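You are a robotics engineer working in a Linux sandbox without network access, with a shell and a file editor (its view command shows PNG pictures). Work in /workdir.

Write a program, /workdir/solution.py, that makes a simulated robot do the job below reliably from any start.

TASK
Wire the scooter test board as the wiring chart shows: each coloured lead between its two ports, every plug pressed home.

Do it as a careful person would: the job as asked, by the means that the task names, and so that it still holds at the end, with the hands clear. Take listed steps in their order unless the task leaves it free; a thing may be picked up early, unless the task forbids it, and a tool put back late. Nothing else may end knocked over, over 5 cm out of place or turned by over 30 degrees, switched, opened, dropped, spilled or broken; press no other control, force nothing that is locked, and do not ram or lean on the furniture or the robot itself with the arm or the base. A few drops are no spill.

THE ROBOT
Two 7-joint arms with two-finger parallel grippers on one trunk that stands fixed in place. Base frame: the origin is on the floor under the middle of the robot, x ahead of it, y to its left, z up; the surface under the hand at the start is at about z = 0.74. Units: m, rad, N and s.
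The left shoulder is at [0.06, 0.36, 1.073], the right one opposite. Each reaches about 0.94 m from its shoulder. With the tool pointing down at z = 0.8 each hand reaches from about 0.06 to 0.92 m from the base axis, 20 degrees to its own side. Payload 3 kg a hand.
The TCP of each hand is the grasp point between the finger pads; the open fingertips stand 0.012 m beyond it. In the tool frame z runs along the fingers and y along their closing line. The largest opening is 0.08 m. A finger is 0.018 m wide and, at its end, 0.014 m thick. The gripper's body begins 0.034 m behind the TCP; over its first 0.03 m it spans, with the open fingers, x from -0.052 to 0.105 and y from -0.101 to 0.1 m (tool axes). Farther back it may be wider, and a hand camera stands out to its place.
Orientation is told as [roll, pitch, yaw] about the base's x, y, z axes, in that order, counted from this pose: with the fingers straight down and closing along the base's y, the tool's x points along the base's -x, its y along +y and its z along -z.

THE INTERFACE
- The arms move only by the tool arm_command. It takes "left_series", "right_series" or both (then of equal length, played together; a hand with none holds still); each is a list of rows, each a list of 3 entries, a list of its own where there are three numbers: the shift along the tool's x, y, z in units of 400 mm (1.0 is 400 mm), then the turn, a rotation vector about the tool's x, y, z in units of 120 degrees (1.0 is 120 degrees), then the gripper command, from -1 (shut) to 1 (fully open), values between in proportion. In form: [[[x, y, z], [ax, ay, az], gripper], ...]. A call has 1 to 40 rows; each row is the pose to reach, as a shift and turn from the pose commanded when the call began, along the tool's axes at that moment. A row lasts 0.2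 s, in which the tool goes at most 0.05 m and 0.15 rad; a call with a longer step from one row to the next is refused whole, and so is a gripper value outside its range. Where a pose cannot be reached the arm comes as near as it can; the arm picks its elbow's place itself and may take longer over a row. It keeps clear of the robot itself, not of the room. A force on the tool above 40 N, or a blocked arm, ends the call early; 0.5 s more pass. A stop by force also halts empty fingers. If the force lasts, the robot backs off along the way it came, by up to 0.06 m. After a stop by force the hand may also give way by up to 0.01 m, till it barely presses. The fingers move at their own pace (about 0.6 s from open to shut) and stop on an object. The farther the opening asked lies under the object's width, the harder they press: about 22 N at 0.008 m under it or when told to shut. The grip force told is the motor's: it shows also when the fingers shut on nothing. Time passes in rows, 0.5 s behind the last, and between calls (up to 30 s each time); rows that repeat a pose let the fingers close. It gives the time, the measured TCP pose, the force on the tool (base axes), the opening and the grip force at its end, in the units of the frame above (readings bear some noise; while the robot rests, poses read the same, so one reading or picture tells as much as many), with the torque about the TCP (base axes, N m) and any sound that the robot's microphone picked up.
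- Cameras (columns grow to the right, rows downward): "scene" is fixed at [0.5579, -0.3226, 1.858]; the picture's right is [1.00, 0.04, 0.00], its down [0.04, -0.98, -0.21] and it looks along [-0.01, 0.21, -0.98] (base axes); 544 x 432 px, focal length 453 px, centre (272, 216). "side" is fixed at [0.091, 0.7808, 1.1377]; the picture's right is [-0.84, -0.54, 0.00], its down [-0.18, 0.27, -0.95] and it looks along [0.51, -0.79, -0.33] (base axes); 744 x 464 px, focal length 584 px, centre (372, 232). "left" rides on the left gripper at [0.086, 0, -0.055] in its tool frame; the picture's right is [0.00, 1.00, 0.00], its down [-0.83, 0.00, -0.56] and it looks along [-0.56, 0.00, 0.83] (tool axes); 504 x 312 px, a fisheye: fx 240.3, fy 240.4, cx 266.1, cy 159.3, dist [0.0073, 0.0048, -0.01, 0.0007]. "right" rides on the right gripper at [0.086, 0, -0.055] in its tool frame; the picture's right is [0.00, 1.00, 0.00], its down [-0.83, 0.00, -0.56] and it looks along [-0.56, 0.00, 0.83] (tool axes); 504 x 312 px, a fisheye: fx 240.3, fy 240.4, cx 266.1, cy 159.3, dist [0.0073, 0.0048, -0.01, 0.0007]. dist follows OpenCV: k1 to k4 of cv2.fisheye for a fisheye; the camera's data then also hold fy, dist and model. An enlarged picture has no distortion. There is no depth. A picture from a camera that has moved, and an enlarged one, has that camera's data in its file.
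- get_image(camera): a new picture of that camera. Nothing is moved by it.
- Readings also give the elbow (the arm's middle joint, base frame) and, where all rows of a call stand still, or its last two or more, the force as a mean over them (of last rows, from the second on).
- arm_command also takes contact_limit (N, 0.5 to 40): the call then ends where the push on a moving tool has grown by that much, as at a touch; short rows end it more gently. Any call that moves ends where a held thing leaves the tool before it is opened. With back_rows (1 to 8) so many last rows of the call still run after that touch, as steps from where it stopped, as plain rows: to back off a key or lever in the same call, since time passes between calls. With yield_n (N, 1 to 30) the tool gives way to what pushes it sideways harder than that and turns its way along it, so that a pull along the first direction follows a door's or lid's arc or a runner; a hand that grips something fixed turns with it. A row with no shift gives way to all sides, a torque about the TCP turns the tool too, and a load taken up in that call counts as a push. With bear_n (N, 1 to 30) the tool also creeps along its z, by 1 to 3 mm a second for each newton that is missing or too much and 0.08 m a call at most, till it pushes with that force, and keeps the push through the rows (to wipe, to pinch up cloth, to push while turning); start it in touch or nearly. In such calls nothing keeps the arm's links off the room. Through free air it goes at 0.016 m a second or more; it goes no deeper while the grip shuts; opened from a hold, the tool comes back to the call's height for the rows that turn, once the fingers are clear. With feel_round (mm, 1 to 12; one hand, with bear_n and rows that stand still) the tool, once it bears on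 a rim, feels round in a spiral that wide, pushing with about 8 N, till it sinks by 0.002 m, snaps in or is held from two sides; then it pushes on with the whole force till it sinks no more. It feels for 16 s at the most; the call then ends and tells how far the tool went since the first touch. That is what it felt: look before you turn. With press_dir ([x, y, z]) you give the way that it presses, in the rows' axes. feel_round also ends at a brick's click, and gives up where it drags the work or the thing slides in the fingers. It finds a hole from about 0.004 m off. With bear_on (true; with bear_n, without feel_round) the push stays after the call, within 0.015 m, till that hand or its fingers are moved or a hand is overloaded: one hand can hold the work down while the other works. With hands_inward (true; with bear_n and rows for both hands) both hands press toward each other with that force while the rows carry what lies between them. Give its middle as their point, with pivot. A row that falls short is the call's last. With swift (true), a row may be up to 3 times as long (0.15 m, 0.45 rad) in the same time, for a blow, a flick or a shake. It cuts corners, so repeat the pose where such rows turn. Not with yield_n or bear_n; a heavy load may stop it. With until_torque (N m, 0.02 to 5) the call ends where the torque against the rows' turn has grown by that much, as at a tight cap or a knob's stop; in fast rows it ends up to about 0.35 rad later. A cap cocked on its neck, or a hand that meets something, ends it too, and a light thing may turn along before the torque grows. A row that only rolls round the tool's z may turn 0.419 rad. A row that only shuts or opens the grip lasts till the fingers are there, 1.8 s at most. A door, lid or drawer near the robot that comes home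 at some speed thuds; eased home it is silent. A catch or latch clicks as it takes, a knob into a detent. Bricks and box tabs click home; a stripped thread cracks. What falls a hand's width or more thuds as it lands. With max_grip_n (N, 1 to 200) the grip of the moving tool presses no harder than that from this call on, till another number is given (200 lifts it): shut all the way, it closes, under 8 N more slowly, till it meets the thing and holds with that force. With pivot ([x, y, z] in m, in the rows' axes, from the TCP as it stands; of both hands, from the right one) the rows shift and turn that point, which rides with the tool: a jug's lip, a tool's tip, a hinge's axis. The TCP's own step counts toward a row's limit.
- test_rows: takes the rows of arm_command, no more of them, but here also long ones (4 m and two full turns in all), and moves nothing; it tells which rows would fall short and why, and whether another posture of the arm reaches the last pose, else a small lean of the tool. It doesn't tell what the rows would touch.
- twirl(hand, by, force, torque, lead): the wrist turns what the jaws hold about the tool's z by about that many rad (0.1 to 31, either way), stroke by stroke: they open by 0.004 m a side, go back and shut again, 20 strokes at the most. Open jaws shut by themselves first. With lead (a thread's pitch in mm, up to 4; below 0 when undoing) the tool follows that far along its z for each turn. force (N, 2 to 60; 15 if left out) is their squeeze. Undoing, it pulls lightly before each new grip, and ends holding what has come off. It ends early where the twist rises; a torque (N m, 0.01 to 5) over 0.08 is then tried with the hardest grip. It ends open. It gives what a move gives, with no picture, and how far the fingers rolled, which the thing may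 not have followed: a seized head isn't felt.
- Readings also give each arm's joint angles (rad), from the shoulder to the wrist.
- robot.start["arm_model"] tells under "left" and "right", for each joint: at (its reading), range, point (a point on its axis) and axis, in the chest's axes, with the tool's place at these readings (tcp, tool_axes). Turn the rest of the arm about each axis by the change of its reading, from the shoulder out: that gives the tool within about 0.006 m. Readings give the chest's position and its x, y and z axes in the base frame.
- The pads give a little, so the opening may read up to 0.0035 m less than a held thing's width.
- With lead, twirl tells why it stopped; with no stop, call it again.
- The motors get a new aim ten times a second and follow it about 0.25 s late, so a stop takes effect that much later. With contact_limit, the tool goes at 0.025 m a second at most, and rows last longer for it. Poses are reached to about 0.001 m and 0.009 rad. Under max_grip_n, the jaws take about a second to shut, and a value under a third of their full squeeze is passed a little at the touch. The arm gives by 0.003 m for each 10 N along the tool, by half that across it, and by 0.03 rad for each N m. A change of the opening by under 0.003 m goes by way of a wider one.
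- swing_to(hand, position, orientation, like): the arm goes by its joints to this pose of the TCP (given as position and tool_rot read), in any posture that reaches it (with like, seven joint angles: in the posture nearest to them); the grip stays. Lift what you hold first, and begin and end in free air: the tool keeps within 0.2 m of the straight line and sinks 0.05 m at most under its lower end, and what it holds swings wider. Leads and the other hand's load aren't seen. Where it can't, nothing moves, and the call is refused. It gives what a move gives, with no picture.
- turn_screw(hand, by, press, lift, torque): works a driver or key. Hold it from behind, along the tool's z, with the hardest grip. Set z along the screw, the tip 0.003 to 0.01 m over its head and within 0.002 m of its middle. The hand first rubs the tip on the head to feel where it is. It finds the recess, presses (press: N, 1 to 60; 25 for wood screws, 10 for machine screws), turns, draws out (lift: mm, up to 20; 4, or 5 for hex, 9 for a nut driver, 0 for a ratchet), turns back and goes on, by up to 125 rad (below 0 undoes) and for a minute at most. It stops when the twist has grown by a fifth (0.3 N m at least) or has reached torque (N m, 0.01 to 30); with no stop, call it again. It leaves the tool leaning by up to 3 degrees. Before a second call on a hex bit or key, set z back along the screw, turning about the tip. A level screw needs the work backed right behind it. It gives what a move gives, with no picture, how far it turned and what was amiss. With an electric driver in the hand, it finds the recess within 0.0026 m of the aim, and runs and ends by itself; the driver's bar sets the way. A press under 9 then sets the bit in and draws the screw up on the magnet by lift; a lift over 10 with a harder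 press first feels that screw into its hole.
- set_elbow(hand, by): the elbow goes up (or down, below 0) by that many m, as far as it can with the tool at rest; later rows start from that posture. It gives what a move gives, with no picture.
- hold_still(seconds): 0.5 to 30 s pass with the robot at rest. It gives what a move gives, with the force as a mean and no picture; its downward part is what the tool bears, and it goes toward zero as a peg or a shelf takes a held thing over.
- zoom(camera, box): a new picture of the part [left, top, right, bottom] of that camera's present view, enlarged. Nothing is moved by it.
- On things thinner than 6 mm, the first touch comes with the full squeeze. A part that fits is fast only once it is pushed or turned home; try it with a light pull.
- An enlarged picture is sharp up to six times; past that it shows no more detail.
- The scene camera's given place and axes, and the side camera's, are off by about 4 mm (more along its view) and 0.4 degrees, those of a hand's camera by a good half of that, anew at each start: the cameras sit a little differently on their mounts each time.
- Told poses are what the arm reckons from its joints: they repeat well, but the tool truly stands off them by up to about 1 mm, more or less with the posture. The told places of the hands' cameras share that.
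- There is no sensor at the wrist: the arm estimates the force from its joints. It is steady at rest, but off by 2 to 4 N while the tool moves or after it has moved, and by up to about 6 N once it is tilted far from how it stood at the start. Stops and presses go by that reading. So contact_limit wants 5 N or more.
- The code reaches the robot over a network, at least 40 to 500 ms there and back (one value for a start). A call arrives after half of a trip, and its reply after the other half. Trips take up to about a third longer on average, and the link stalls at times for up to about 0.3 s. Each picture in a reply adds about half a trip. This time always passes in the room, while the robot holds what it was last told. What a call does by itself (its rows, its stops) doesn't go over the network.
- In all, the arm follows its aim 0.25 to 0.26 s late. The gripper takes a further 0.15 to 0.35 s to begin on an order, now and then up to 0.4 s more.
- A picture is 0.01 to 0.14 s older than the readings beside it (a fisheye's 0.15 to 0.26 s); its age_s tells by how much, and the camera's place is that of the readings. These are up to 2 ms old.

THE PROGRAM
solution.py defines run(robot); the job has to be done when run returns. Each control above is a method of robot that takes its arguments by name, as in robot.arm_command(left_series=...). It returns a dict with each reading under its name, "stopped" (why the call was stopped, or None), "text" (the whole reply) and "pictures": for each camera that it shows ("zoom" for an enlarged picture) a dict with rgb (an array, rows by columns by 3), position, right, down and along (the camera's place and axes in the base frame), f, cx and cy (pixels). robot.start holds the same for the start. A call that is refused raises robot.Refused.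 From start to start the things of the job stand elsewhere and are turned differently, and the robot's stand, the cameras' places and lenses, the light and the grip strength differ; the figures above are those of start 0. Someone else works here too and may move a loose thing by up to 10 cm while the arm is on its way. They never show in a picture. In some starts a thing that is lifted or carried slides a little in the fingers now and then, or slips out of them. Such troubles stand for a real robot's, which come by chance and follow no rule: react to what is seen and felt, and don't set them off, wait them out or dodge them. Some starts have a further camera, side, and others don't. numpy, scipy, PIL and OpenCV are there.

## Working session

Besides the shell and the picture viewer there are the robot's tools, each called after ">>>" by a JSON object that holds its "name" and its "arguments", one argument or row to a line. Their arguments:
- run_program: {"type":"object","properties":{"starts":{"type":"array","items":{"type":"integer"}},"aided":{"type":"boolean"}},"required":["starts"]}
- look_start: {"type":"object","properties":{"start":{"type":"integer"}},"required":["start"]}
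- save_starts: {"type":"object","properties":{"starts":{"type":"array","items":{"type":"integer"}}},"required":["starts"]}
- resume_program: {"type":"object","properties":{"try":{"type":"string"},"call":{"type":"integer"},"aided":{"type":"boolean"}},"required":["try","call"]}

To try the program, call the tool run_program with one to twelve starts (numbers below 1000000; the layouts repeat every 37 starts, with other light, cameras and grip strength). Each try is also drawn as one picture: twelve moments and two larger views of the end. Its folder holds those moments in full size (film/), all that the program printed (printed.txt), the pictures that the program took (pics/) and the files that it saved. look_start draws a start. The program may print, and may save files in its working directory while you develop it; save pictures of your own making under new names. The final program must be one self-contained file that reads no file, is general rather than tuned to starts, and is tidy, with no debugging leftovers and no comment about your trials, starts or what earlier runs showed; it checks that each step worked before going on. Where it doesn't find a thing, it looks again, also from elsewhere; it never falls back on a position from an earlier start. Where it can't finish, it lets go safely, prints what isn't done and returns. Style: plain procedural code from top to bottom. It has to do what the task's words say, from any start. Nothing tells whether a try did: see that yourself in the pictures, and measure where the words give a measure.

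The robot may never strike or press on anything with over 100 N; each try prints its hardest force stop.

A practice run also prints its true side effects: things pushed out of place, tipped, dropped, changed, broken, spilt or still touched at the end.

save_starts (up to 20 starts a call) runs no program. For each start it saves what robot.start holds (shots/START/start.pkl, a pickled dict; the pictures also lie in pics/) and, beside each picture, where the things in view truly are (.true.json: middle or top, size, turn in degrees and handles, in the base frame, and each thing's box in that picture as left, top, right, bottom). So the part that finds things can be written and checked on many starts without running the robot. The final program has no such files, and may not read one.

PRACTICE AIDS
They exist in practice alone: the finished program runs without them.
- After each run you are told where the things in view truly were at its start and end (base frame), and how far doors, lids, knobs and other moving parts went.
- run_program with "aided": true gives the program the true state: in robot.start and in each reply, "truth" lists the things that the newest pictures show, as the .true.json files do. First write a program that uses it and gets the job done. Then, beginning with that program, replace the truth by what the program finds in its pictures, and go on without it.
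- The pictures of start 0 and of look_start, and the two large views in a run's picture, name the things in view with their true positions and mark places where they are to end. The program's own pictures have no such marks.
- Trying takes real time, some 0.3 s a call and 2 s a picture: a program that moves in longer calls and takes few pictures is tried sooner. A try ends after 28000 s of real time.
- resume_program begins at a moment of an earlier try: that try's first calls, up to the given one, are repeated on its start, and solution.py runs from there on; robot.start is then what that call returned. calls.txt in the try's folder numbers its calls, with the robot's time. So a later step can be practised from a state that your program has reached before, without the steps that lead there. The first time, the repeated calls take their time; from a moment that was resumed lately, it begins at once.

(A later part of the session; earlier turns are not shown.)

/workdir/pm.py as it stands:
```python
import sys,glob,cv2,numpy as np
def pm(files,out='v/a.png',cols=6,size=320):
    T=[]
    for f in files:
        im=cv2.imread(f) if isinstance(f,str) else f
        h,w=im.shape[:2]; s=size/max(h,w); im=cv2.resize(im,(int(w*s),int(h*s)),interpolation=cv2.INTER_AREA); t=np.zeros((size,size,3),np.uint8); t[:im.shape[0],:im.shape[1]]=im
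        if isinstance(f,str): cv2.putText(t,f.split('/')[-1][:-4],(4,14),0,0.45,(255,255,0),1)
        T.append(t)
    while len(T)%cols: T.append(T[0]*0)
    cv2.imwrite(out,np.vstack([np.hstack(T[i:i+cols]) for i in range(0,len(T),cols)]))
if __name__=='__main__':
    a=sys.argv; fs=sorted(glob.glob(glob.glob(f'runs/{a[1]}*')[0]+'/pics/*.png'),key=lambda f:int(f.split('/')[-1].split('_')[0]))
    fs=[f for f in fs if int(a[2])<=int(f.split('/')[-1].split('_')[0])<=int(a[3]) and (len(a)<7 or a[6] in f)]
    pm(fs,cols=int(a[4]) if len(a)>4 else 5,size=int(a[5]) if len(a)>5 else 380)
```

>>> {"name": "run_program", "arguments": {
  "starts": [201,203,206,207,210,211,213,214,215,216,217,218],
  "aided": false
}}

```text
start 201: the program ran to its end; ended at 1268 s after 729 calls; force stops 0; side effects: none; picture: runs/027_start201/film.png
truly, at the start (base frame, m): orange patch lead middle [0.734, 0.175, 0.743]; orange plug middle [0.587, 0.16, 0.746], turned -84.0 degrees; orange plug middle [0.88, 0.19, 0.746], turned -84.0 degrees; yellow patch lead middle [0.738, 0.221, 0.743]; yellow plug middle [0.591, 0.218, 0.746], turned -89.0 degrees; yellow plug middle [0.885, 0.224, 0.746], turned -89.0 degrees; purple patch lead middle [0.713, 0.273, 0.743]; purple plug middle [0.566, 0.262, 0.746], turned -86.0 degrees; purple plug middle [0.86, 0.283, 0.746], turned -86.0 degrees; brown patch lead middle [0.701, 0.328, 0.743]; brown plug middle [0.554, 0.335, 0.746], turned -92.0 degrees; brown plug middle [0.848, 0.322, 0.746], turned -92.0 degrees; black patch lead middle [0.74, 0.407, 0.743]; black plug middle [0.595, 0.379, 0.746], turned -79.0 degrees; black plug middle [0.884, 0.435, 0.746], turned -79.0 degrees; green patch lead middle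 [0.708, -0.322, 0.743]
truly, at the end (base frame, m): orange patch lead middle [0.742, -0.196, 0.801]; orange plug middle [0.702, -0.214, 0.777], turned -92.0 degrees; orange plug middle [0.701, -0.163, 0.777], turned -94.0 degrees; yellow patch lead middle [0.707, 0.092, 0.8]; yellow plug middle [0.647, 0.102, 0.777], turned -83.0 degrees; yellow plug middle [0.701, 0.111, 0.777], turned -90.0 degrees; purple patch lead middle [0.686, -0.123, 0.82]; purple plug middle [0.647, -0.171, 0.777], turned -94.0 degrees; purple plug middle [0.648, -0.082, 0.777], turned -97.0 degrees; brown patch lead middle [0.738, -0.012, 0.797]; brown plug middle [0.702, -0.052, 0.777], turned -94.0 degrees; brown plug middle [0.701, 0.036, 0.777], turned -96.0 degrees; black patch lead middle [0.715, -0.174, 0.809]; black plug middle [0.647, -0.209, 0.777], turned -96.0 degrees; black plug middle [0.703, -0.126, 0.777], turned -98.0 degrees; green patch lead middle [0.709, -0.18, 0.813]
next_step: the left hand closed to 0.0000 m, which is not a cross hold
All leads are wired.

start 203: the program ran to its end; ended at 1385 s after 700 calls; force stops 0; side effects: none; picture: runs/027_start203/film.png
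truly, at the start (base frame, m): orange patch lead middle [0.684, 0.335, 0.743]; orange plug middle [0.537, 0.34, 0.746], turned -92.0 degrees; orange plug middle [0.831, 0.329, 0.746], turned -92.0 degrees; yellow patch lead middle [0.645, 0.381, 0.743]; yellow plug middle [0.498, 0.387, 0.746], turned -92.0 degrees; yellow plug middle [0.792, 0.374, 0.746], turned -92.0 degrees; purple patch lead middle [0.662, 0.42, 0.743]; purple plug middle [0.515, 0.433, 0.746], turned -95.0 degrees; purple plug middle [0.809, 0.407, 0.746], turned -95.0 degrees; brown patch lead middle [0.705, 0.477, 0.743]; brown plug middle [0.558, 0.475, 0.746], turned -89.0 degrees; brown plug middle [0.852, 0.48, 0.746], turned -89.0 degrees; black patch lead middle [0.655, 0.561, 0.743]; black plug middle [0.508, 0.564, 0.746], turned -91.0 degrees; black plug middle [0.803, 0.559, 0.746], turned -91.0 degrees; green patch lead middle [0.646, -0.157, 0.743]
truly, at the end (base frame, m): orange patch lead middle [0.693, -0.04, 0.806]; orange plug middle [0.652, -0.063, 0.777], turned -77.0 degrees; orange plug middle [0.651, -0.013, 0.777], turned -98.0 degrees; yellow patch lead middle [0.659, 0.252, 0.798]; yellow plug middle [0.597, 0.252, 0.777], turned -82.0 degrees; yellow plug middle [0.651, 0.261, 0.777], turned -96.0 degrees; purple patch lead middle [0.636, 0.019, 0.823]; purple plug middle [0.597, -0.021, 0.777], turned -83.0 degrees; purple plug middle [0.598, 0.068, 0.777], turned -102.0 degrees; brown patch lead middle [0.692, 0.146, 0.806]; brown plug middle [0.653, 0.098, 0.777], turned -79.0 degrees; brown plug middle [0.651, 0.186, 0.777], turned -94.0 degrees; black patch lead middle [0.66, -0.031, 0.824]; black plug middle [0.597, -0.058, 0.777], turned -88.0 degrees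; black plug middle [0.651, 0.024, 0.777], turned -103.0 degrees; green patch lead middle [0.66, -0.031, 0.819]
All leads are wired.

start 206: the program ran to its end; ended at 1332 s after 710 calls; force stops 0; side effects: none; picture: runs/027_start206/film.png
truly, at the start (base frame, m): orange patch lead middle [0.648, 0.335, 0.743]; orange plug middle [0.501, 0.343, 0.746], turned -93.0 degrees; orange plug middle [0.795, 0.328, 0.746], turned -93.0 degrees; yellow patch lead middle [0.69, 0.378, 0.743]; yellow plug middle [0.543, 0.373, 0.746], turned -88.0 degrees; yellow plug middle [0.837, 0.382, 0.746], turned -88.0 degrees; purple patch lead middle [0.652, 0.42, 0.743]; purple plug middle [0.505, 0.425, 0.746], turned -92.0 degrees; purple plug middle [0.799, 0.416, 0.746], turned -92.0 degrees; brown patch lead middle [0.7, 0.47, 0.743]; brown plug middle [0.553, 0.482, 0.746], turned -95.0 degrees; brown plug middle [0.847, 0.458, 0.746], turned -95.0 degrees; black patch lead middle [0.638, 0.526, 0.743]; black plug middle [0.492, 0.506, 0.746], turned -82.0 degrees; black plug middle [0.784, 0.546, 0.746], turned -82.0 degrees; green patch lead middle [0.658, -0.182, 0.743]
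truly, at the end (base frame, m): orange patch lead middle [0.691, -0.039, 0.801]; orange plug middle [0.652, -0.063, 0.777], turned -84.0 degrees; orange plug middle [0.651, -0.013, 0.777], turned -100.0 degrees; yellow patch lead middle [0.66, 0.253, 0.798]; yellow plug middle [0.597, 0.252, 0.777], turned -80.0 degrees; yellow plug middle [0.652, 0.261, 0.777], turned -93.0 degrees; purple patch lead middle [0.636, 0.023, 0.821]; purple plug middle [0.597, -0.021, 0.777], turned -90.0 degrees; purple plug middle [0.597, 0.068, 0.777], turned -99.0 degrees; brown patch lead middle [0.689, 0.147, 0.801]; brown plug middle [0.651, 0.099, 0.777], turned -82.0 degrees; brown plug middle [0.652, 0.186, 0.777], turned -90.0 degrees; black patch lead middle [0.659, -0.036, 0.82]; black plug middle [0.597, -0.058, 0.777], turned -86.0 degrees; black plug middle [0.652, 0.024, 0.777], turned -103.0 degrees; green patch lead middle [0.66, -0.031, 0.818]
All leads are wired.

start 207: the program ran to its end; ended at 1284 s after 719 calls; force stops 0; side effects: none; picture: runs/027_start207/film.png
truly, at the start (base frame, m): orange patch lead middle [0.63, 0.276, 0.743]; orange plug middle [0.482, 0.274, 0.746], turned -89.0 degrees; orange plug middle [0.777, 0.278, 0.746], turned -89.0 degrees; yellow patch lead middle [0.589, 0.314, 0.743]; yellow plug middle [0.442, 0.316, 0.746], turned -91.0 degrees; yellow plug middle [0.736, 0.313, 0.746], turned -91.0 degrees; purple patch lead middle [0.589, 0.367, 0.743]; purple plug middle [0.442, 0.377, 0.746], turned -94.0 degrees; purple plug middle [0.736, 0.357, 0.746], turned -94.0 degrees; brown patch lead middle [0.653, 0.422, 0.743]; brown plug middle [0.507, 0.434, 0.746], turned -94.0 degrees; brown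 plug middle [0.8, 0.411, 0.746], turned -94.0 degrees; black patch lead middle [0.644, 0.48, 0.743]; black plug middle [0.497, 0.487, 0.746], turned -93.0 degrees; black plug middle [0.791, 0.472, 0.746], turned -93.0 degrees; green patch lead middle [0.605, -0.221, 0.743]
truly, at the end (base frame, m): orange patch lead middle [0.642, -0.095, 0.808]; orange plug middle [0.602, -0.114, 0.777], turned -86.0 degrees; orange plug middle [0.602, -0.063, 0.777], turned -100.0 degrees; yellow patch lead middle [0.609, 0.202, 0.796]; yellow plug middle [0.547, 0.202, 0.777], turned -78.0 degrees; yellow plug middle [0.602, 0.211, 0.777], turned -95.0 degrees; purple patch lead middle [0.586, -0.031, 0.822]; purple plug middle [0.548, -0.071, 0.777], turned -87.0 degrees; purple plug middle [0.547, 0.018, 0.777], turned -96.0 degrees; brown patch lead middle [0.641, 0.094, 0.803]; brown plug middle [0.602, 0.048, 0.777], turned -87.0 degrees; brown plug middle [0.602, 0.137, 0.777], turned -100.0 degrees; black patch lead middle [0.613, -0.073, 0.817]; black plug middle [0.548, -0.108, 0.777], turned -87.0 degrees; black plug middle [0.601, -0.026, 0.777], turned -104.0 degrees; green patch lead middle [0.609, -0.081, 0.82]
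All leads are wired.

start 210: the program ran to its end; ended at 1469 s after 753 calls; force stops 0; side effects: none; picture: runs/027_start210/film.png
truly, at the start (base frame, m): orange patch lead middle [0.696, 0.279, 0.743]; orange plug middle [0.549, 0.287, 0.746], turned -93.0 degrees; orange plug middle [0.843, 0.271, 0.746], turned -93.0 degrees; yellow patch lead middle [0.702, 0.325, 0.743]; yellow plug middle [0.555, 0.337, 0.746], turned -95.0 degrees; yellow plug middle [0.849, 0.313, 0.746], turned -95.0 degrees; purple patch lead middle [0.65, 0.362, 0.743]; purple plug middle [0.504, 0.378, 0.746], turned -96.0 degrees; purple plug middle [0.796, 0.347, 0.746], turned -96.0 degrees; brown patch lead middle [0.65, 0.43, 0.743]; brown plug middle [0.503, 0.43, 0.746], turned -90.0 degrees; brown plug middle [0.797, 0.43, 0.746], turned -90.0 degrees; black patch lead middle [0.672, 0.501, 0.743]; black plug middle [0.525, 0.507, 0.746], turned -92.0 degrees; black plug middle [0.819, 0.495, 0.746], turned -92.0 degrees; green patch lead middle [0.66, -0.231, 0.743]
truly, at the end (base frame, m): orange patch lead middle [0.694, -0.094, 0.814]; orange plug middle [0.652, -0.113, 0.777], turned -89.0 degrees; orange plug middle [0.653, -0.063, 0.777], turned -97.0 degrees; yellow patch lead middle [0.66, 0.201, 0.805]; yellow plug middle [0.597, 0.202, 0.777], turned -80.0 degrees; yellow plug middle [0.651, 0.211, 0.777], turned -98.0 degrees; purple patch lead middle [0.638, -0.031, 0.823]; purple plug middle [0.597, -0.071, 0.777], turned -82.0 degrees; purple plug middle [0.599, 0.019, 0.777], turned -99.0 degrees; brown patch lead middle [0.692, 0.095, 0.808]; brown plug middle [0.653, 0.048, 0.777], turned -80.0 degrees; brown plug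 middle [0.652, 0.137, 0.777], turned -95.0 degrees; black patch lead middle [0.662, -0.081, 0.825]; black plug middle [0.598, -0.108, 0.777], turned -83.0 degrees; black plug middle [0.653, -0.026, 0.777], turned -102.0 degrees; green patch lead middle [0.659, -0.084, 0.824]
next_step: the left hand closed to 0.0000 m, which is not a cross hold
next_step: the right hand does not reach its aim
All leads are wired.

start 211: the program ran to its end; ended at 1273 s after 740 calls; force stops 0; side effects: none; picture: runs/027_start211/film.png
truly, at the start (base frame, m): orange patch lead middle [0.729, 0.293, 0.743]; orange plug middle [0.581, 0.292, 0.746], turned -90.0 degrees; orange plug middle [0.876, 0.294, 0.746], turned -90.0 degrees; yellow patch lead middle [0.714, 0.334, 0.743]; yellow plug middle [0.567, 0.34, 0.746], turned -92.0 degrees; yellow plug middle [0.861, 0.328, 0.746], turned -92.0 degrees; purple patch lead middle [0.725, 0.37, 0.743]; purple plug middle [0.578, 0.381, 0.746], turned -94.0 degrees; purple plug middle [0.871, 0.359, 0.746], turned -94.0 degrees; brown patch lead middle [0.746, 0.406, 0.743]; brown plug middle [0.599, 0.414, 0.746], turned -93.0 degrees; brown plug middle [0.893, 0.398, 0.746], turned -93.0 degrees; black patch lead middle [0.704, 0.467, 0.743]; black plug middle [0.557, 0.466, 0.746], turned -90.0 degrees; black plug middle [0.851, 0.468, 0.746], turned -90.0 degrees; green patch lead middle [0.757, -0.218, 0.743]
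truly, at the end (base frame, m): orange patch lead middle [0.74, -0.087, 0.806]; orange plug middle [0.701, -0.113, 0.777], turned -79.0 degrees; orange plug middle [0.701, -0.063, 0.777], turned -104.0 degrees; yellow patch lead middle [0.711, 0.202, 0.801]; yellow plug middle [0.647, 0.202, 0.777], turned -83.0 degrees; yellow plug middle [0.701, 0.211, 0.777], turned -97.0 degrees; purple patch lead middle [0.689, -0.029, 0.823]; purple plug middle [0.647, -0.071, 0.777], turned -98.0 degrees; purple plug middle [0.649, 0.019, 0.777], turned -92.0 degrees; brown patch lead middle [0.741, 0.099, 0.807]; brown plug middle [0.703, 0.048, 0.777], turned -82.0 degrees; brown plug middle [0.701, 0.136, 0.777], turned -95.0 degrees; black patch lead middle [0.681, -0.074, 0.8]; black plug middle [0.647, -0.108, 0.777], turned -134.0 degrees; black plug middle [0.702, -0.026, 0.777], turned -58.0 degrees; green patch lead middle [0.709, -0.087, 0.823]
next_step: the left hand has lost its hold
next_step: no plug is seen hanging
All leads are wired.

start 213: the program ran to its end; ended at 1320 s after 648 calls; force stops 0; side effects: none; picture: runs/027_start213/film.png
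truly, at the start (base frame, m): orange patch lead middle [0.653, 0.18, 0.743]; orange plug middle [0.505, 0.181, 0.746], turned -90.0 degrees; orange plug middle [0.8, 0.18, 0.746], turned -90.0 degrees; yellow patch lead middle [0.623, 0.226, 0.743]; yellow plug middle [0.476, 0.225, 0.746], turned -90.0 degrees; yellow plug middle [0.771, 0.227, 0.746], turned -90.0 degrees; purple patch lead middle [0.643, 0.273, 0.743]; purple plug middle [0.496, 0.281, 0.746], turned -93.0 degrees; purple plug middle [0.79, 0.265, 0.746], turned -93.0 degrees; brown patch lead middle [0.644, 0.327, 0.743]; brown plug middle [0.497, 0.332, 0.746], turned -92.0 degrees; brown plug middle [0.791, 0.322, 0.746], turned -92.0 degrees; black patch lead middle [0.609, 0.384, 0.743]; black plug middle [0.463, 0.365, 0.746], turned -82.0 degrees; black plug middle [0.755, 0.404, 0.746], turned -82.0 degrees; green patch lead middle [0.612, -0.334, 0.743]
truly, at the end (base frame, m): orange patch lead middle [0.643, -0.193, 0.815]; orange plug middle [0.602, -0.214, 0.777], turned -85.0 degrees; orange plug middle [0.602, -0.163, 0.777], turned -102.0 degrees; yellow patch lead middle [0.607, 0.088, 0.818]; yellow plug middle [0.548, 0.102, 0.777], turned -86.0 degrees; yellow plug middle [0.602, 0.111, 0.777], turned -100.0 degrees; purple patch lead middle [0.588, -0.131, 0.823]; purple plug middle [0.548, -0.171, 0.777], turned -90.0 degrees; purple plug middle [0.548, -0.082, 0.777], turned -100.0 degrees; brown patch lead middle [0.643, -0.015, 0.813]; brown plug middle [0.602, -0.052, 0.777], turned -89.0 degrees; brown plug middle [0.602, 0.036, 0.777], turned -100.0 degrees; black patch lead middle [0.602, -0.167, 0.806]; black plug middle [0.548, -0.208, 0.777], turned -80.0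 degrees; black plug middle [0.603, -0.126, 0.777], turned -100.0 degrees; green patch lead middle [0.609, -0.182, 0.823]
All leads are wired.

start 214: the program ran to its end; ended at 1324 s after 681 calls; force stops 0; side effects: none; picture: runs/027_start214/film.png
truly, at the start (base frame, m): orange patch lead middle [0.729, 0.285, 0.743]; orange plug middle [0.582, 0.273, 0.746], turned -86.0 degrees; orange plug middle [0.876, 0.296, 0.746], turned -86.0 degrees; yellow patch lead middle [0.711, 0.335, 0.743]; yellow plug middle [0.563, 0.343, 0.746], turned -93.0 degrees; yellow plug middle [0.857, 0.328, 0.746], turned -93.0 degrees; purple patch lead middle [0.704, 0.377, 0.743]; purple plug middle [0.557, 0.376, 0.746], turned -90.0 degrees; purple plug middle [0.851, 0.377, 0.746], turned -90.0 degrees; brown patch lead middle [0.701, 0.421, 0.743]; brown plug middle [0.554, 0.419, 0.746], turned -89.0 degrees; brown plug middle [0.848, 0.424, 0.746], turned -89.0 degrees; black patch lead middle [0.694, 0.488, 0.743]; black plug middle [0.547, 0.481, 0.746], turned -87.0 degrees; black plug middle [0.841, 0.495, 0.746], turned -87.0 degrees; green patch lead middle [0.753, -0.218, 0.743]
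truly, at the end (base frame, m): orange patch lead middle [0.741, -0.096, 0.809]; orange plug middle [0.701, -0.114, 0.777], turned -92.0 degrees; orange plug middle [0.702, -0.063, 0.777], turned -98.0 degrees; yellow patch lead middle [0.709, 0.203, 0.8]; yellow plug middle [0.647, 0.203, 0.777], turned -76.0 degrees; yellow plug middle [0.701, 0.211, 0.777], turned -97.0 degrees; purple patch lead middle [0.689, -0.031, 0.822]; purple plug middle [0.648, -0.071, 0.777], turned -87.0 degrees; purple plug middle [0.649, 0.019, 0.777], turned -100.0 degrees; brown patch lead middle [0.742, 0.099, 0.811]; brown plug middle [0.703, 0.048, 0.777], turned -76.0 degrees; brown plug middle [0.701, 0.136, 0.777], turned -98.0 degrees; black patch lead middle [0.711, -0.081, 0.824]; black plug middle [0.647, -0.108, 0.777], turned -92.0 degrees; black plug middle [0.701, -0.026, 0.777], turned -97.0 degrees; green patch lead middle [0.71, -0.082, 0.822]
All leads are wired.

start 215: the program ran to its end; ended at 1264 s after 698 calls; force stops 0; side effects: none; picture: runs/027_start215/film.png
truly, at the start (base frame, m): orange patch lead middle [0.737, 0.113, 0.743]; orange plug middle [0.59, 0.107, 0.746], turned -88.0 degrees; orange plug middle [0.884, 0.119, 0.746], turned -88.0 degrees; yellow patch lead middle [0.743, 0.17, 0.743]; yellow plug middle [0.595, 0.167, 0.746], turned -89.0 degrees; yellow plug middle [0.89, 0.173, 0.746], turned -89.0 degrees; purple patch lead middle [0.758, 0.204, 0.743]; purple plug middle [0.611, 0.198, 0.746], turned -88.0 degrees; purple plug middle [0.905, 0.21, 0.746], turned -88.0 degrees; brown patch lead middle [0.747, 0.271, 0.743]; brown plug middle [0.6, 0.264, 0.746], turned -87.0 degrees; brown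 plug middle [0.894, 0.278, 0.746], turned -87.0 degrees; black patch lead middle [0.709, 0.354, 0.743]; black plug middle [0.563, 0.334, 0.746], turned -82.0 degrees; black plug middle [0.855, 0.375, 0.746], turned -82.0 degrees; green patch lead middle [0.716, -0.364, 0.743]
truly, at the end (base frame, m): orange patch lead middle [0.745, -0.242, 0.809]; orange plug middle [0.702, -0.263, 0.777], turned -86.0 degrees; orange plug middle [0.703, -0.213, 0.777], turned -97.0 degrees; yellow patch lead middle [0.709, 0.052, 0.8]; yellow plug middle [0.647, 0.052, 0.777], turned -79.0 degrees; yellow plug middle [0.701, 0.061, 0.777], turned -98.0 degrees; purple patch lead middle [0.689, -0.182, 0.823]; purple plug middle [0.648, -0.221, 0.777], turned -95.0 degrees; purple plug middle [0.649, -0.132, 0.777], turned -96.0 degrees; brown patch lead middle [0.74, -0.065, 0.807]; brown plug middle [0.702, -0.101, 0.777], turned -93.0 degrees; brown plug middle [0.701, -0.014, 0.777], turned -98.0 degrees; black patch lead middle [0.713, -0.233, 0.825]; black plug middle [0.648, -0.259, 0.777], turned -88.0 degrees; black plug middle [0.703, -0.176, 0.777], turned -101.0 degrees; green patch lead middle [0.709, -0.231, 0.821]
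All leads are wired.

start 216: the program ran to its end; ended at 1276 s after 700 calls; force stops 0; side effects: none; picture: runs/027_start216/film.png
truly, at the start (base frame, m): orange patch lead middle [0.695, 0.184, 0.743]; orange plug middle [0.548, 0.192, 0.746], turned -93.0 degrees; orange plug middle [0.842, 0.177, 0.746], turned -93.0 degrees; yellow patch lead middle [0.688, 0.231, 0.743]; yellow plug middle [0.541, 0.226, 0.746], turned -88.0 degrees; yellow plug middle [0.835, 0.235, 0.746], turned -88.0 degrees; purple patch lead middle [0.695, 0.264, 0.743]; purple plug middle [0.549, 0.27, 0.746], turned -98.0 degrees; purple plug middle [0.842, 0.278, 0.746], turned -82.0 degrees; brown patch lead middle [0.758, 0.269, 0.744]; brown plug middle [0.619, 0.315, 0.746], turned -113.0 degrees; brown plug middle [0.904, 0.246, 0.746], turned -95.0 degrees; black patch lead middle [0.695, 0.387, 0.743]; black plug middle [0.548, 0.378, 0.746], turned -86.0 degrees; black plug middle [0.841, 0.398, 0.746], turned -86.0 degrees; green patch lead middle [0.685, -0.294, 0.743]
truly, at the end (base frame, m): orange patch lead middle [0.743, -0.191, 0.81]; orange plug middle [0.701, -0.213, 0.777], turned -84.0 degrees; orange plug middle [0.702, -0.163, 0.777], turned -101.0 degrees; yellow patch lead middle [0.707, 0.102, 0.798]; yellow plug middle [0.647, 0.102, 0.777], turned -74.0 degrees; yellow plug middle [0.701, 0.111, 0.777], turned -98.0 degrees; purple patch lead middle [0.686, -0.131, 0.823]; purple plug middle [0.647, -0.171, 0.777], turned -84.0 degrees; purple plug middle [0.648, -0.082, 0.777], turned -99.0 degrees; brown patch lead middle [0.741, -0.015, 0.807]; brown plug middle [0.702, -0.051, 0.777], turned -94.0 degrees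; brown plug middle [0.701, 0.036, 0.777], turned -95.0 degrees; black patch lead middle [0.711, -0.179, 0.825]; black plug middle [0.648, -0.209, 0.777], turned -85.0 degrees; black plug middle [0.701, -0.126, 0.777], turned -104.0 degrees; green patch lead middle [0.708, -0.182, 0.823]
All leads are wired.

start 217: the program ran to its end; ended at 1216 s after 673 calls; force stops 0; side effects: none; picture: runs/027_start217/film.png
truly, at the start (base frame, m): orange patch lead middle [0.64, 0.285, 0.743]; orange plug middle [0.493, 0.295, 0.746], turned -94.0 degrees; orange plug middle [0.787, 0.276, 0.746], turned -94.0 degrees; yellow patch lead middle [0.615, 0.326, 0.743]; yellow plug middle [0.468, 0.326, 0.746], turned -90.0 degrees; yellow plug middle [0.762, 0.326, 0.746], turned -90.0 degrees; purple patch lead middle [0.611, 0.382, 0.743]; purple plug middle [0.464, 0.381, 0.746], turned -90.0 degrees; purple plug middle [0.758, 0.382, 0.746], turned -90.0 degrees; brown patch lead middle [0.613, 0.421, 0.743]; brown plug middle [0.466, 0.429, 0.746], turned -93.0 degrees; brown plug middle [0.76, 0.413, 0.746], turned -93.0 degrees; black patch lead middle [0.632, 0.489, 0.743]; black plug middle [0.487, 0.514, 0.746], turned -100.0 degrees; black plug middle [0.778, 0.465, 0.746], turned -100.0 degrees; green patch lead middle [0.639, -0.209, 0.743]
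truly, at the end (base frame, m): orange patch lead middle [0.642, -0.091, 0.809]; orange plug middle [0.602, -0.113, 0.777], turned -84.0 degrees; orange plug middle [0.602, -0.063, 0.777], turned -102.0 degrees; yellow patch lead middle [0.609, 0.203, 0.799]; yellow plug middle [0.547, 0.202, 0.777], turned -80.0 degrees; yellow plug middle [0.601, 0.211, 0.777], turned -95.0 degrees; purple patch lead middle [0.588, -0.028, 0.822]; purple plug middle [0.548, -0.071, 0.777], turned -86.0 degrees; purple plug middle [0.548, 0.018, 0.777], turned -101.0 degrees; brown patch lead middle [0.641, 0.09, 0.808]; brown plug middle [0.601, 0.049, 0.777], turned -87.0 degrees; brown plug middle [0.601, 0.136, 0.777], turned -100.0 degrees; black patch lead middle [0.611, -0.08, 0.824]; black plug middle [0.547, -0.108, 0.777], turned -88.0 degrees; black plug middle [0.601, -0.026, 0.777], turned -101.0 degrees; green patch lead middle [0.608, -0.081, 0.822]
All leads are wired.

start 218: the program ran to its end; ended at 1190 s after 684 calls; force stops 0; side effects: none; picture: runs/027_start218/film.png
truly, at the start (base frame, m): orange patch lead middle [0.598, 0.335, 0.743]; orange plug middle [0.451, 0.339, 0.746], turned -92.0 degrees; orange plug middle [0.745, 0.331, 0.746], turned -92.0 degrees; yellow patch lead middle [0.566, 0.387, 0.743]; yellow plug middle [0.419, 0.385, 0.746], turned -89.0 degrees; yellow plug middle [0.713, 0.388, 0.746], turned -89.0 degrees; purple patch lead middle [0.577, 0.417, 0.743]; purple plug middle [0.43, 0.416, 0.746], turned -90.0 degrees; purple plug middle [0.724, 0.418, 0.746], turned -90.0 degrees; brown patch lead middle [0.588, 0.48, 0.743]; brown plug middle [0.441, 0.476, 0.746], turned -89.0 degrees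; brown plug middle [0.736, 0.483, 0.746], turned -89.0 degrees; black patch lead middle [0.568, 0.534, 0.743]; black plug middle [0.422, 0.55, 0.746], turned -96.0 degrees; black plug middle [0.714, 0.517, 0.746], turned -96.0 degrees; green patch lead middle [0.541, -0.168, 0.743]
truly, at the end (base frame, m): orange patch lead middle [0.592, -0.046, 0.808]; orange plug middle [0.551, -0.064, 0.777], turned -91.0 degrees; orange plug middle [0.553, -0.013, 0.777], turned -99.0 degrees; yellow patch lead middle [0.561, 0.252, 0.801]; yellow plug middle [0.497, 0.252, 0.777], turned -85.0 degrees; yellow plug middle [0.551, 0.261, 0.777], turned -89.0 degrees; purple patch lead middle [0.538, 0.019, 0.823]; purple plug middle [0.498, -0.021, 0.777], turned -87.0 degrees; purple plug middle [0.498, 0.068, 0.777], turned -100.0 degrees; brown patch lead middle [0.592, 0.137, 0.813]; brown plug middle [0.552, 0.098, 0.777], turned -91.0 degrees; brown plug middle [0.552, 0.186, 0.777], turned -101.0 degrees; black patch lead middle [0.562, -0.03, 0.825]; black plug middle [0.497, -0.059, 0.777], turned -94.0 degrees; black plug middle [0.552, 0.024, 0.777], turned -97.0 degrees; green patch lead middle [0.559, -0.033, 0.822]
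All leads are wired.
```

```bash
cd /workdir; ls runs/027_start201 ; ls runs/027_start201/pics | tail -6; cat > fin.py <<'E'
import sys,glob,cv2
from pm import pm
ims=[]
for d in sorted(glob.glob(f'runs/{sys.argv[1]}_*')):
    fs=sorted(glob.glob(d+'/pics/*zoom*.png'),key=lambda f:int(f.split('/')[-1].split('_')[0]))[-4:]
    for f in (fs[0],fs[2]):
        im=cv2.imread(f); cv2.putText(im,d[-3:]+' '+f.split('/')[-1][:-4],(4,24),0,.8,(255,255,0),2); ims.append(im)
pm(ims,cols=4,size=420)
E
python3 fin.py 027
```

```text
calls.txt
film
film.png
pics
printed.txt
solution.py
784_zoom.json
784_zoom.png
787_zoom.json
787_zoom.png
789_zoom.json
789_zoom.png
```

View /workdir/v/a.png

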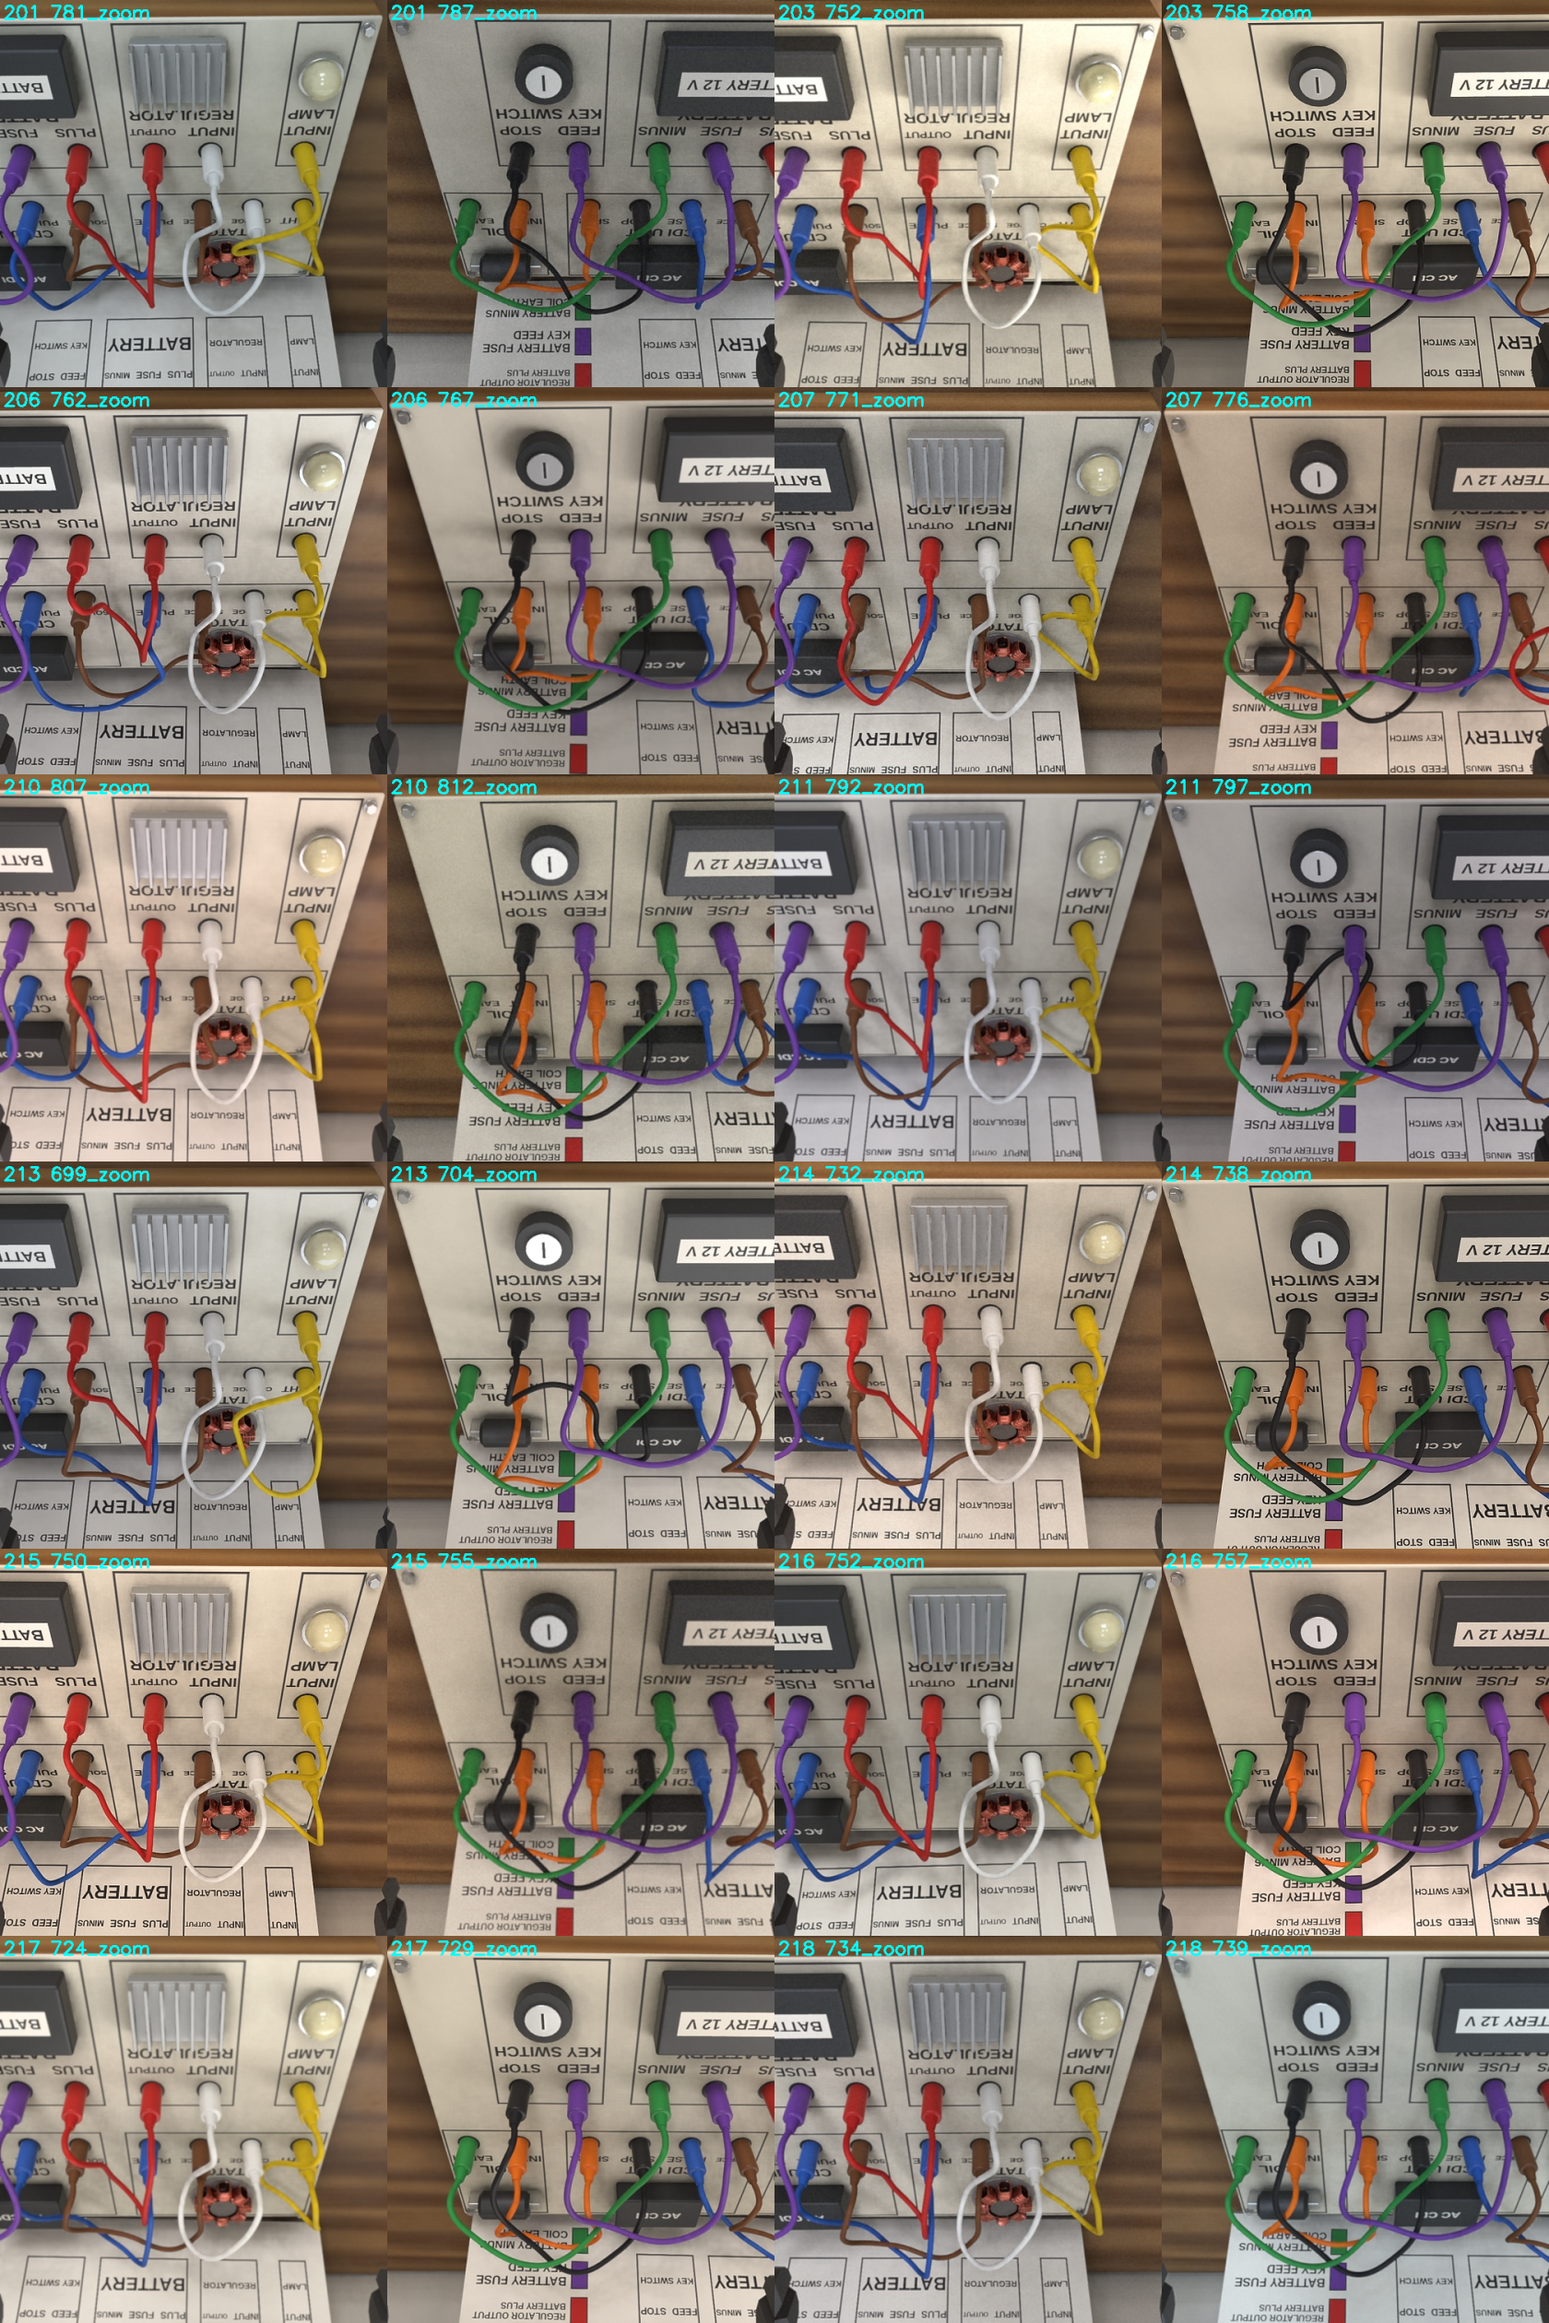

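```bash
cd /workdir; for s in 201 210 211; do echo $s; awk '{$1="";$2="";$3=""; print}' runs/027_start$s/calls.txt | sort | uniq -c; done; cat > seq.py <<'E'
import sys,glob,json
for s in sys.argv[1:]:
    L=[l.split() for l in open(f'runs/{s}/calls.txt')]
    out=''
    for i,l in enumerate(L):
        k={'arm_command':'.','zoom':'z','hold_still':'h','set_elbow':'E','swing_to':'S'}.get(l[3],'?')
        if i%100==0: out+=f'\n{i+1:4d} {l[1]:>7}s '
        out+=k
    print(s,out)
E
python3 seq.py 027_start201 027_start210 027_start211; cat runs/027_start211/pics/792_zoom.json | head -c 600
```

```text
201
    455    arm_command
     28    hold_still
      7    swing_to
    239    zoom
210
    462    arm_command
     28    hold_still
      3    set_elbow
     11    swing_to
    249    zoom
211
    455    arm_command
     36    hold_still
      8    swing_to
    241    zoom
027_start201 
   1     2.3s ..z.z.z.z.z.....z.z.z.z.z.....z..z.z.zzz.z........zzz.z............zzz.z......z.zz.....zhzhz.zz....z
 101   168.8s zz......z.zz.....zzz........zzz.z......z.zz.......zhzhz.zz.....zzz.......z.zz.....zzz.......SS.zzz.z
 201   352.0s .........zzz.z......zhzhz.zz........z.zz.....zhzhz.zz......zzz........z.zz.....zzz.......S.zzz.z....
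 301   523.3s ..zhzhz.zz.......z.zz.......zhzhz.zz......zzz......z.zz.....zzz.......S.zzz.z......z.zz.....zhzhzhzh
 401   687.6s z.zz....zzz......z.zz.....zzz..........zzzzz.z......z.zz.....zhzhz.zz......zzz........z.zz.....zzz..
 501   873.4s .....S.zzz.z......zhzhz.zz........z.zz.....zhzhzhzhz.zz.....zzz.......z.zz.....zzz........SS.zzz.z..
 601  1044.2s ....z.zz.....zhzhz.zz.....zzz......z.zz.....zzz........zzz.z......z.zz......zhzhz.zz.....zzz......z.
 701  1211.5s zz......zzz........z.z..z.z..
027_start210 
   1     2.4s ..z.z.z.z.z.....z.z.z.z.z.....z..z.z.zzz.z......z.zz.....zhz.zz......zzz......z.zz.....zzz.......S.z
 101   196.6s zz.z......zhzhzhz.zz........z.zz.....zhzhz.zz....zzz......z.zz.....zzz.........S.zzz...zzz.z......zh
 201   390.9s zhzhz.zz.......z.zz.....zhz.zz......zzz......z.zz.......zzz.......SS.zzz...zzz.z......z.zz......zhzh
 301   582.0s z.zz.....zzz......z.zz.....zzz........zzz...zzz.z......z.zz......zhzhz.zz.....zzz......z.zz.......zz
 401   773.6s z.......S.zzz...zzz.z......zhzhz.zz.........z.zz.....zhzhz.zz.....zzz......z.zz.....zzz.......SS.zzz
 501   971.0s ...zzz.z......zhzhz.zz.........zhzhz.Ezz.......z.zz.....zhzhz.zz....zzz......EEz.zz......S.z.zz.....
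 601  1157.2s ..zzz.......SS.zzz.z......z.zz.....zhzhz.zz....zzz......z.zz.....zzz.........S.zzz.z......z.zz......
 701  1357.7s zhzhz.zz.....zzz......z.zz......zzz........z.z..z.z..
027_start211 
   1     2.4s ..z.z.z.z.z.....z.z.z.z.z.....z..z.z.zzz.z......z.zz.......zhzhz.zz.....zzz......z.zz......zzz......
 101   168.8s ..zzz.z......zhzhzhz.zz........z.zz.....zhzhz.zz......zzz......z.zz.....zzz........SS.zzz.z......z.z
 201   345.2s z......zhzhz.zz.....zzz......z.zz.....zzz........zzz.z......zhz.zz.......z.zz.....zhzhz.zz......zzz.
 301   511.2s .....z.zz.....zzz.......S.zzz.z......z.zz......zhzhz.zz......zzz.......z.zz.....zzz.......S.zzz.z...
 401   685.0s ......zhzhzhz.z...S.zhzhzhz.zz.......zhzhzhzhz.zz.......z.zz.......zhzhz.zz.....zzz......z.zz......z
 501   860.8s zz.........SS.zzz.z......zhzhz.zz........z.zz.....zhzhz.zz.....zzz......z.zz......zzz.........S.zzz.
 601  1031.2s z......z.zz.....zhzhz.zz......zzz......z.zz.....zzz.........zzz.z......z.zz.....zhzhzhzhz.zz....zzz.
 701  1197.0s .......z.zz......zzz..........z.z..z.z..
{"position": [0.4382, 0.1293, 1.0033], "right": [-0.0005, 1.0, -0.0014], "down": [0.693, 0.0013, 0.721], "along": [0.721, -0.0007, -0.693], "f": 631.0, "cx": 253.7, "cy": 254.4, "age_s": 0.249}
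```

View /workdir/runs/027_start211/film.png

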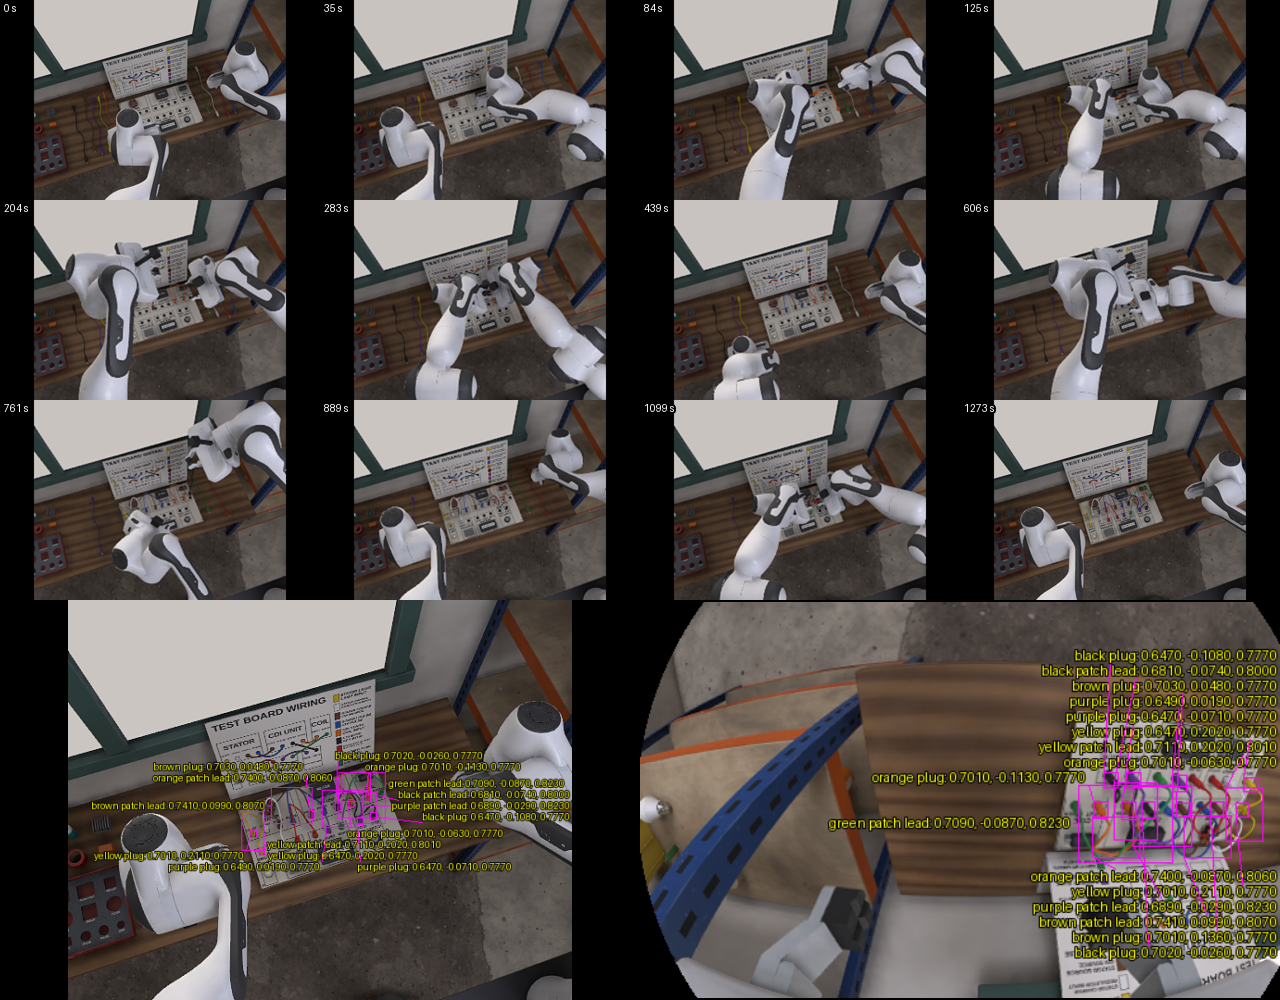

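```bash
cd /workdir; cat > zp.py <<'E'
# zp.py cols size run:call0:call1 ...
import sys,glob,cv2
from pm import pm
ims=[]
for spec in sys.argv[3:]:
    r,a,b=spec.split(':')
    L=[l.split() for l in open(f'runs/{r}/calls.txt')]; Z=[l for l in L if l[3]=='zoom']
    fs=sorted(glob.glob(f'runs/{r}/pics/*zoom*.png'),key=lambda f:int(f.split('/')[-1].split('_')[0]))
    assert len(fs)==len(Z),(len(fs),len(Z))
    for l,f in zip(Z,fs):
        if int(a)<=int(l[0])<=int(b):
            im=cv2.imread(f); cv2.putText(im,f'{r[-3:]} c{l[0]} {l[1]}s',(4,28),0,.9,(255,255,0),2); ims.append(im)
pm(ims,cols=int(sys.argv[1]),size=int(sys.argv[2]))
E
python3 zp.py 6 300 027_start211:394:462; cp v/a.png v/a1.png; python3 zp.py 6 300 027_start201:218:228 027_start201:310:340; cp v/a.png v/a2.png
```

```text
(no output)
```

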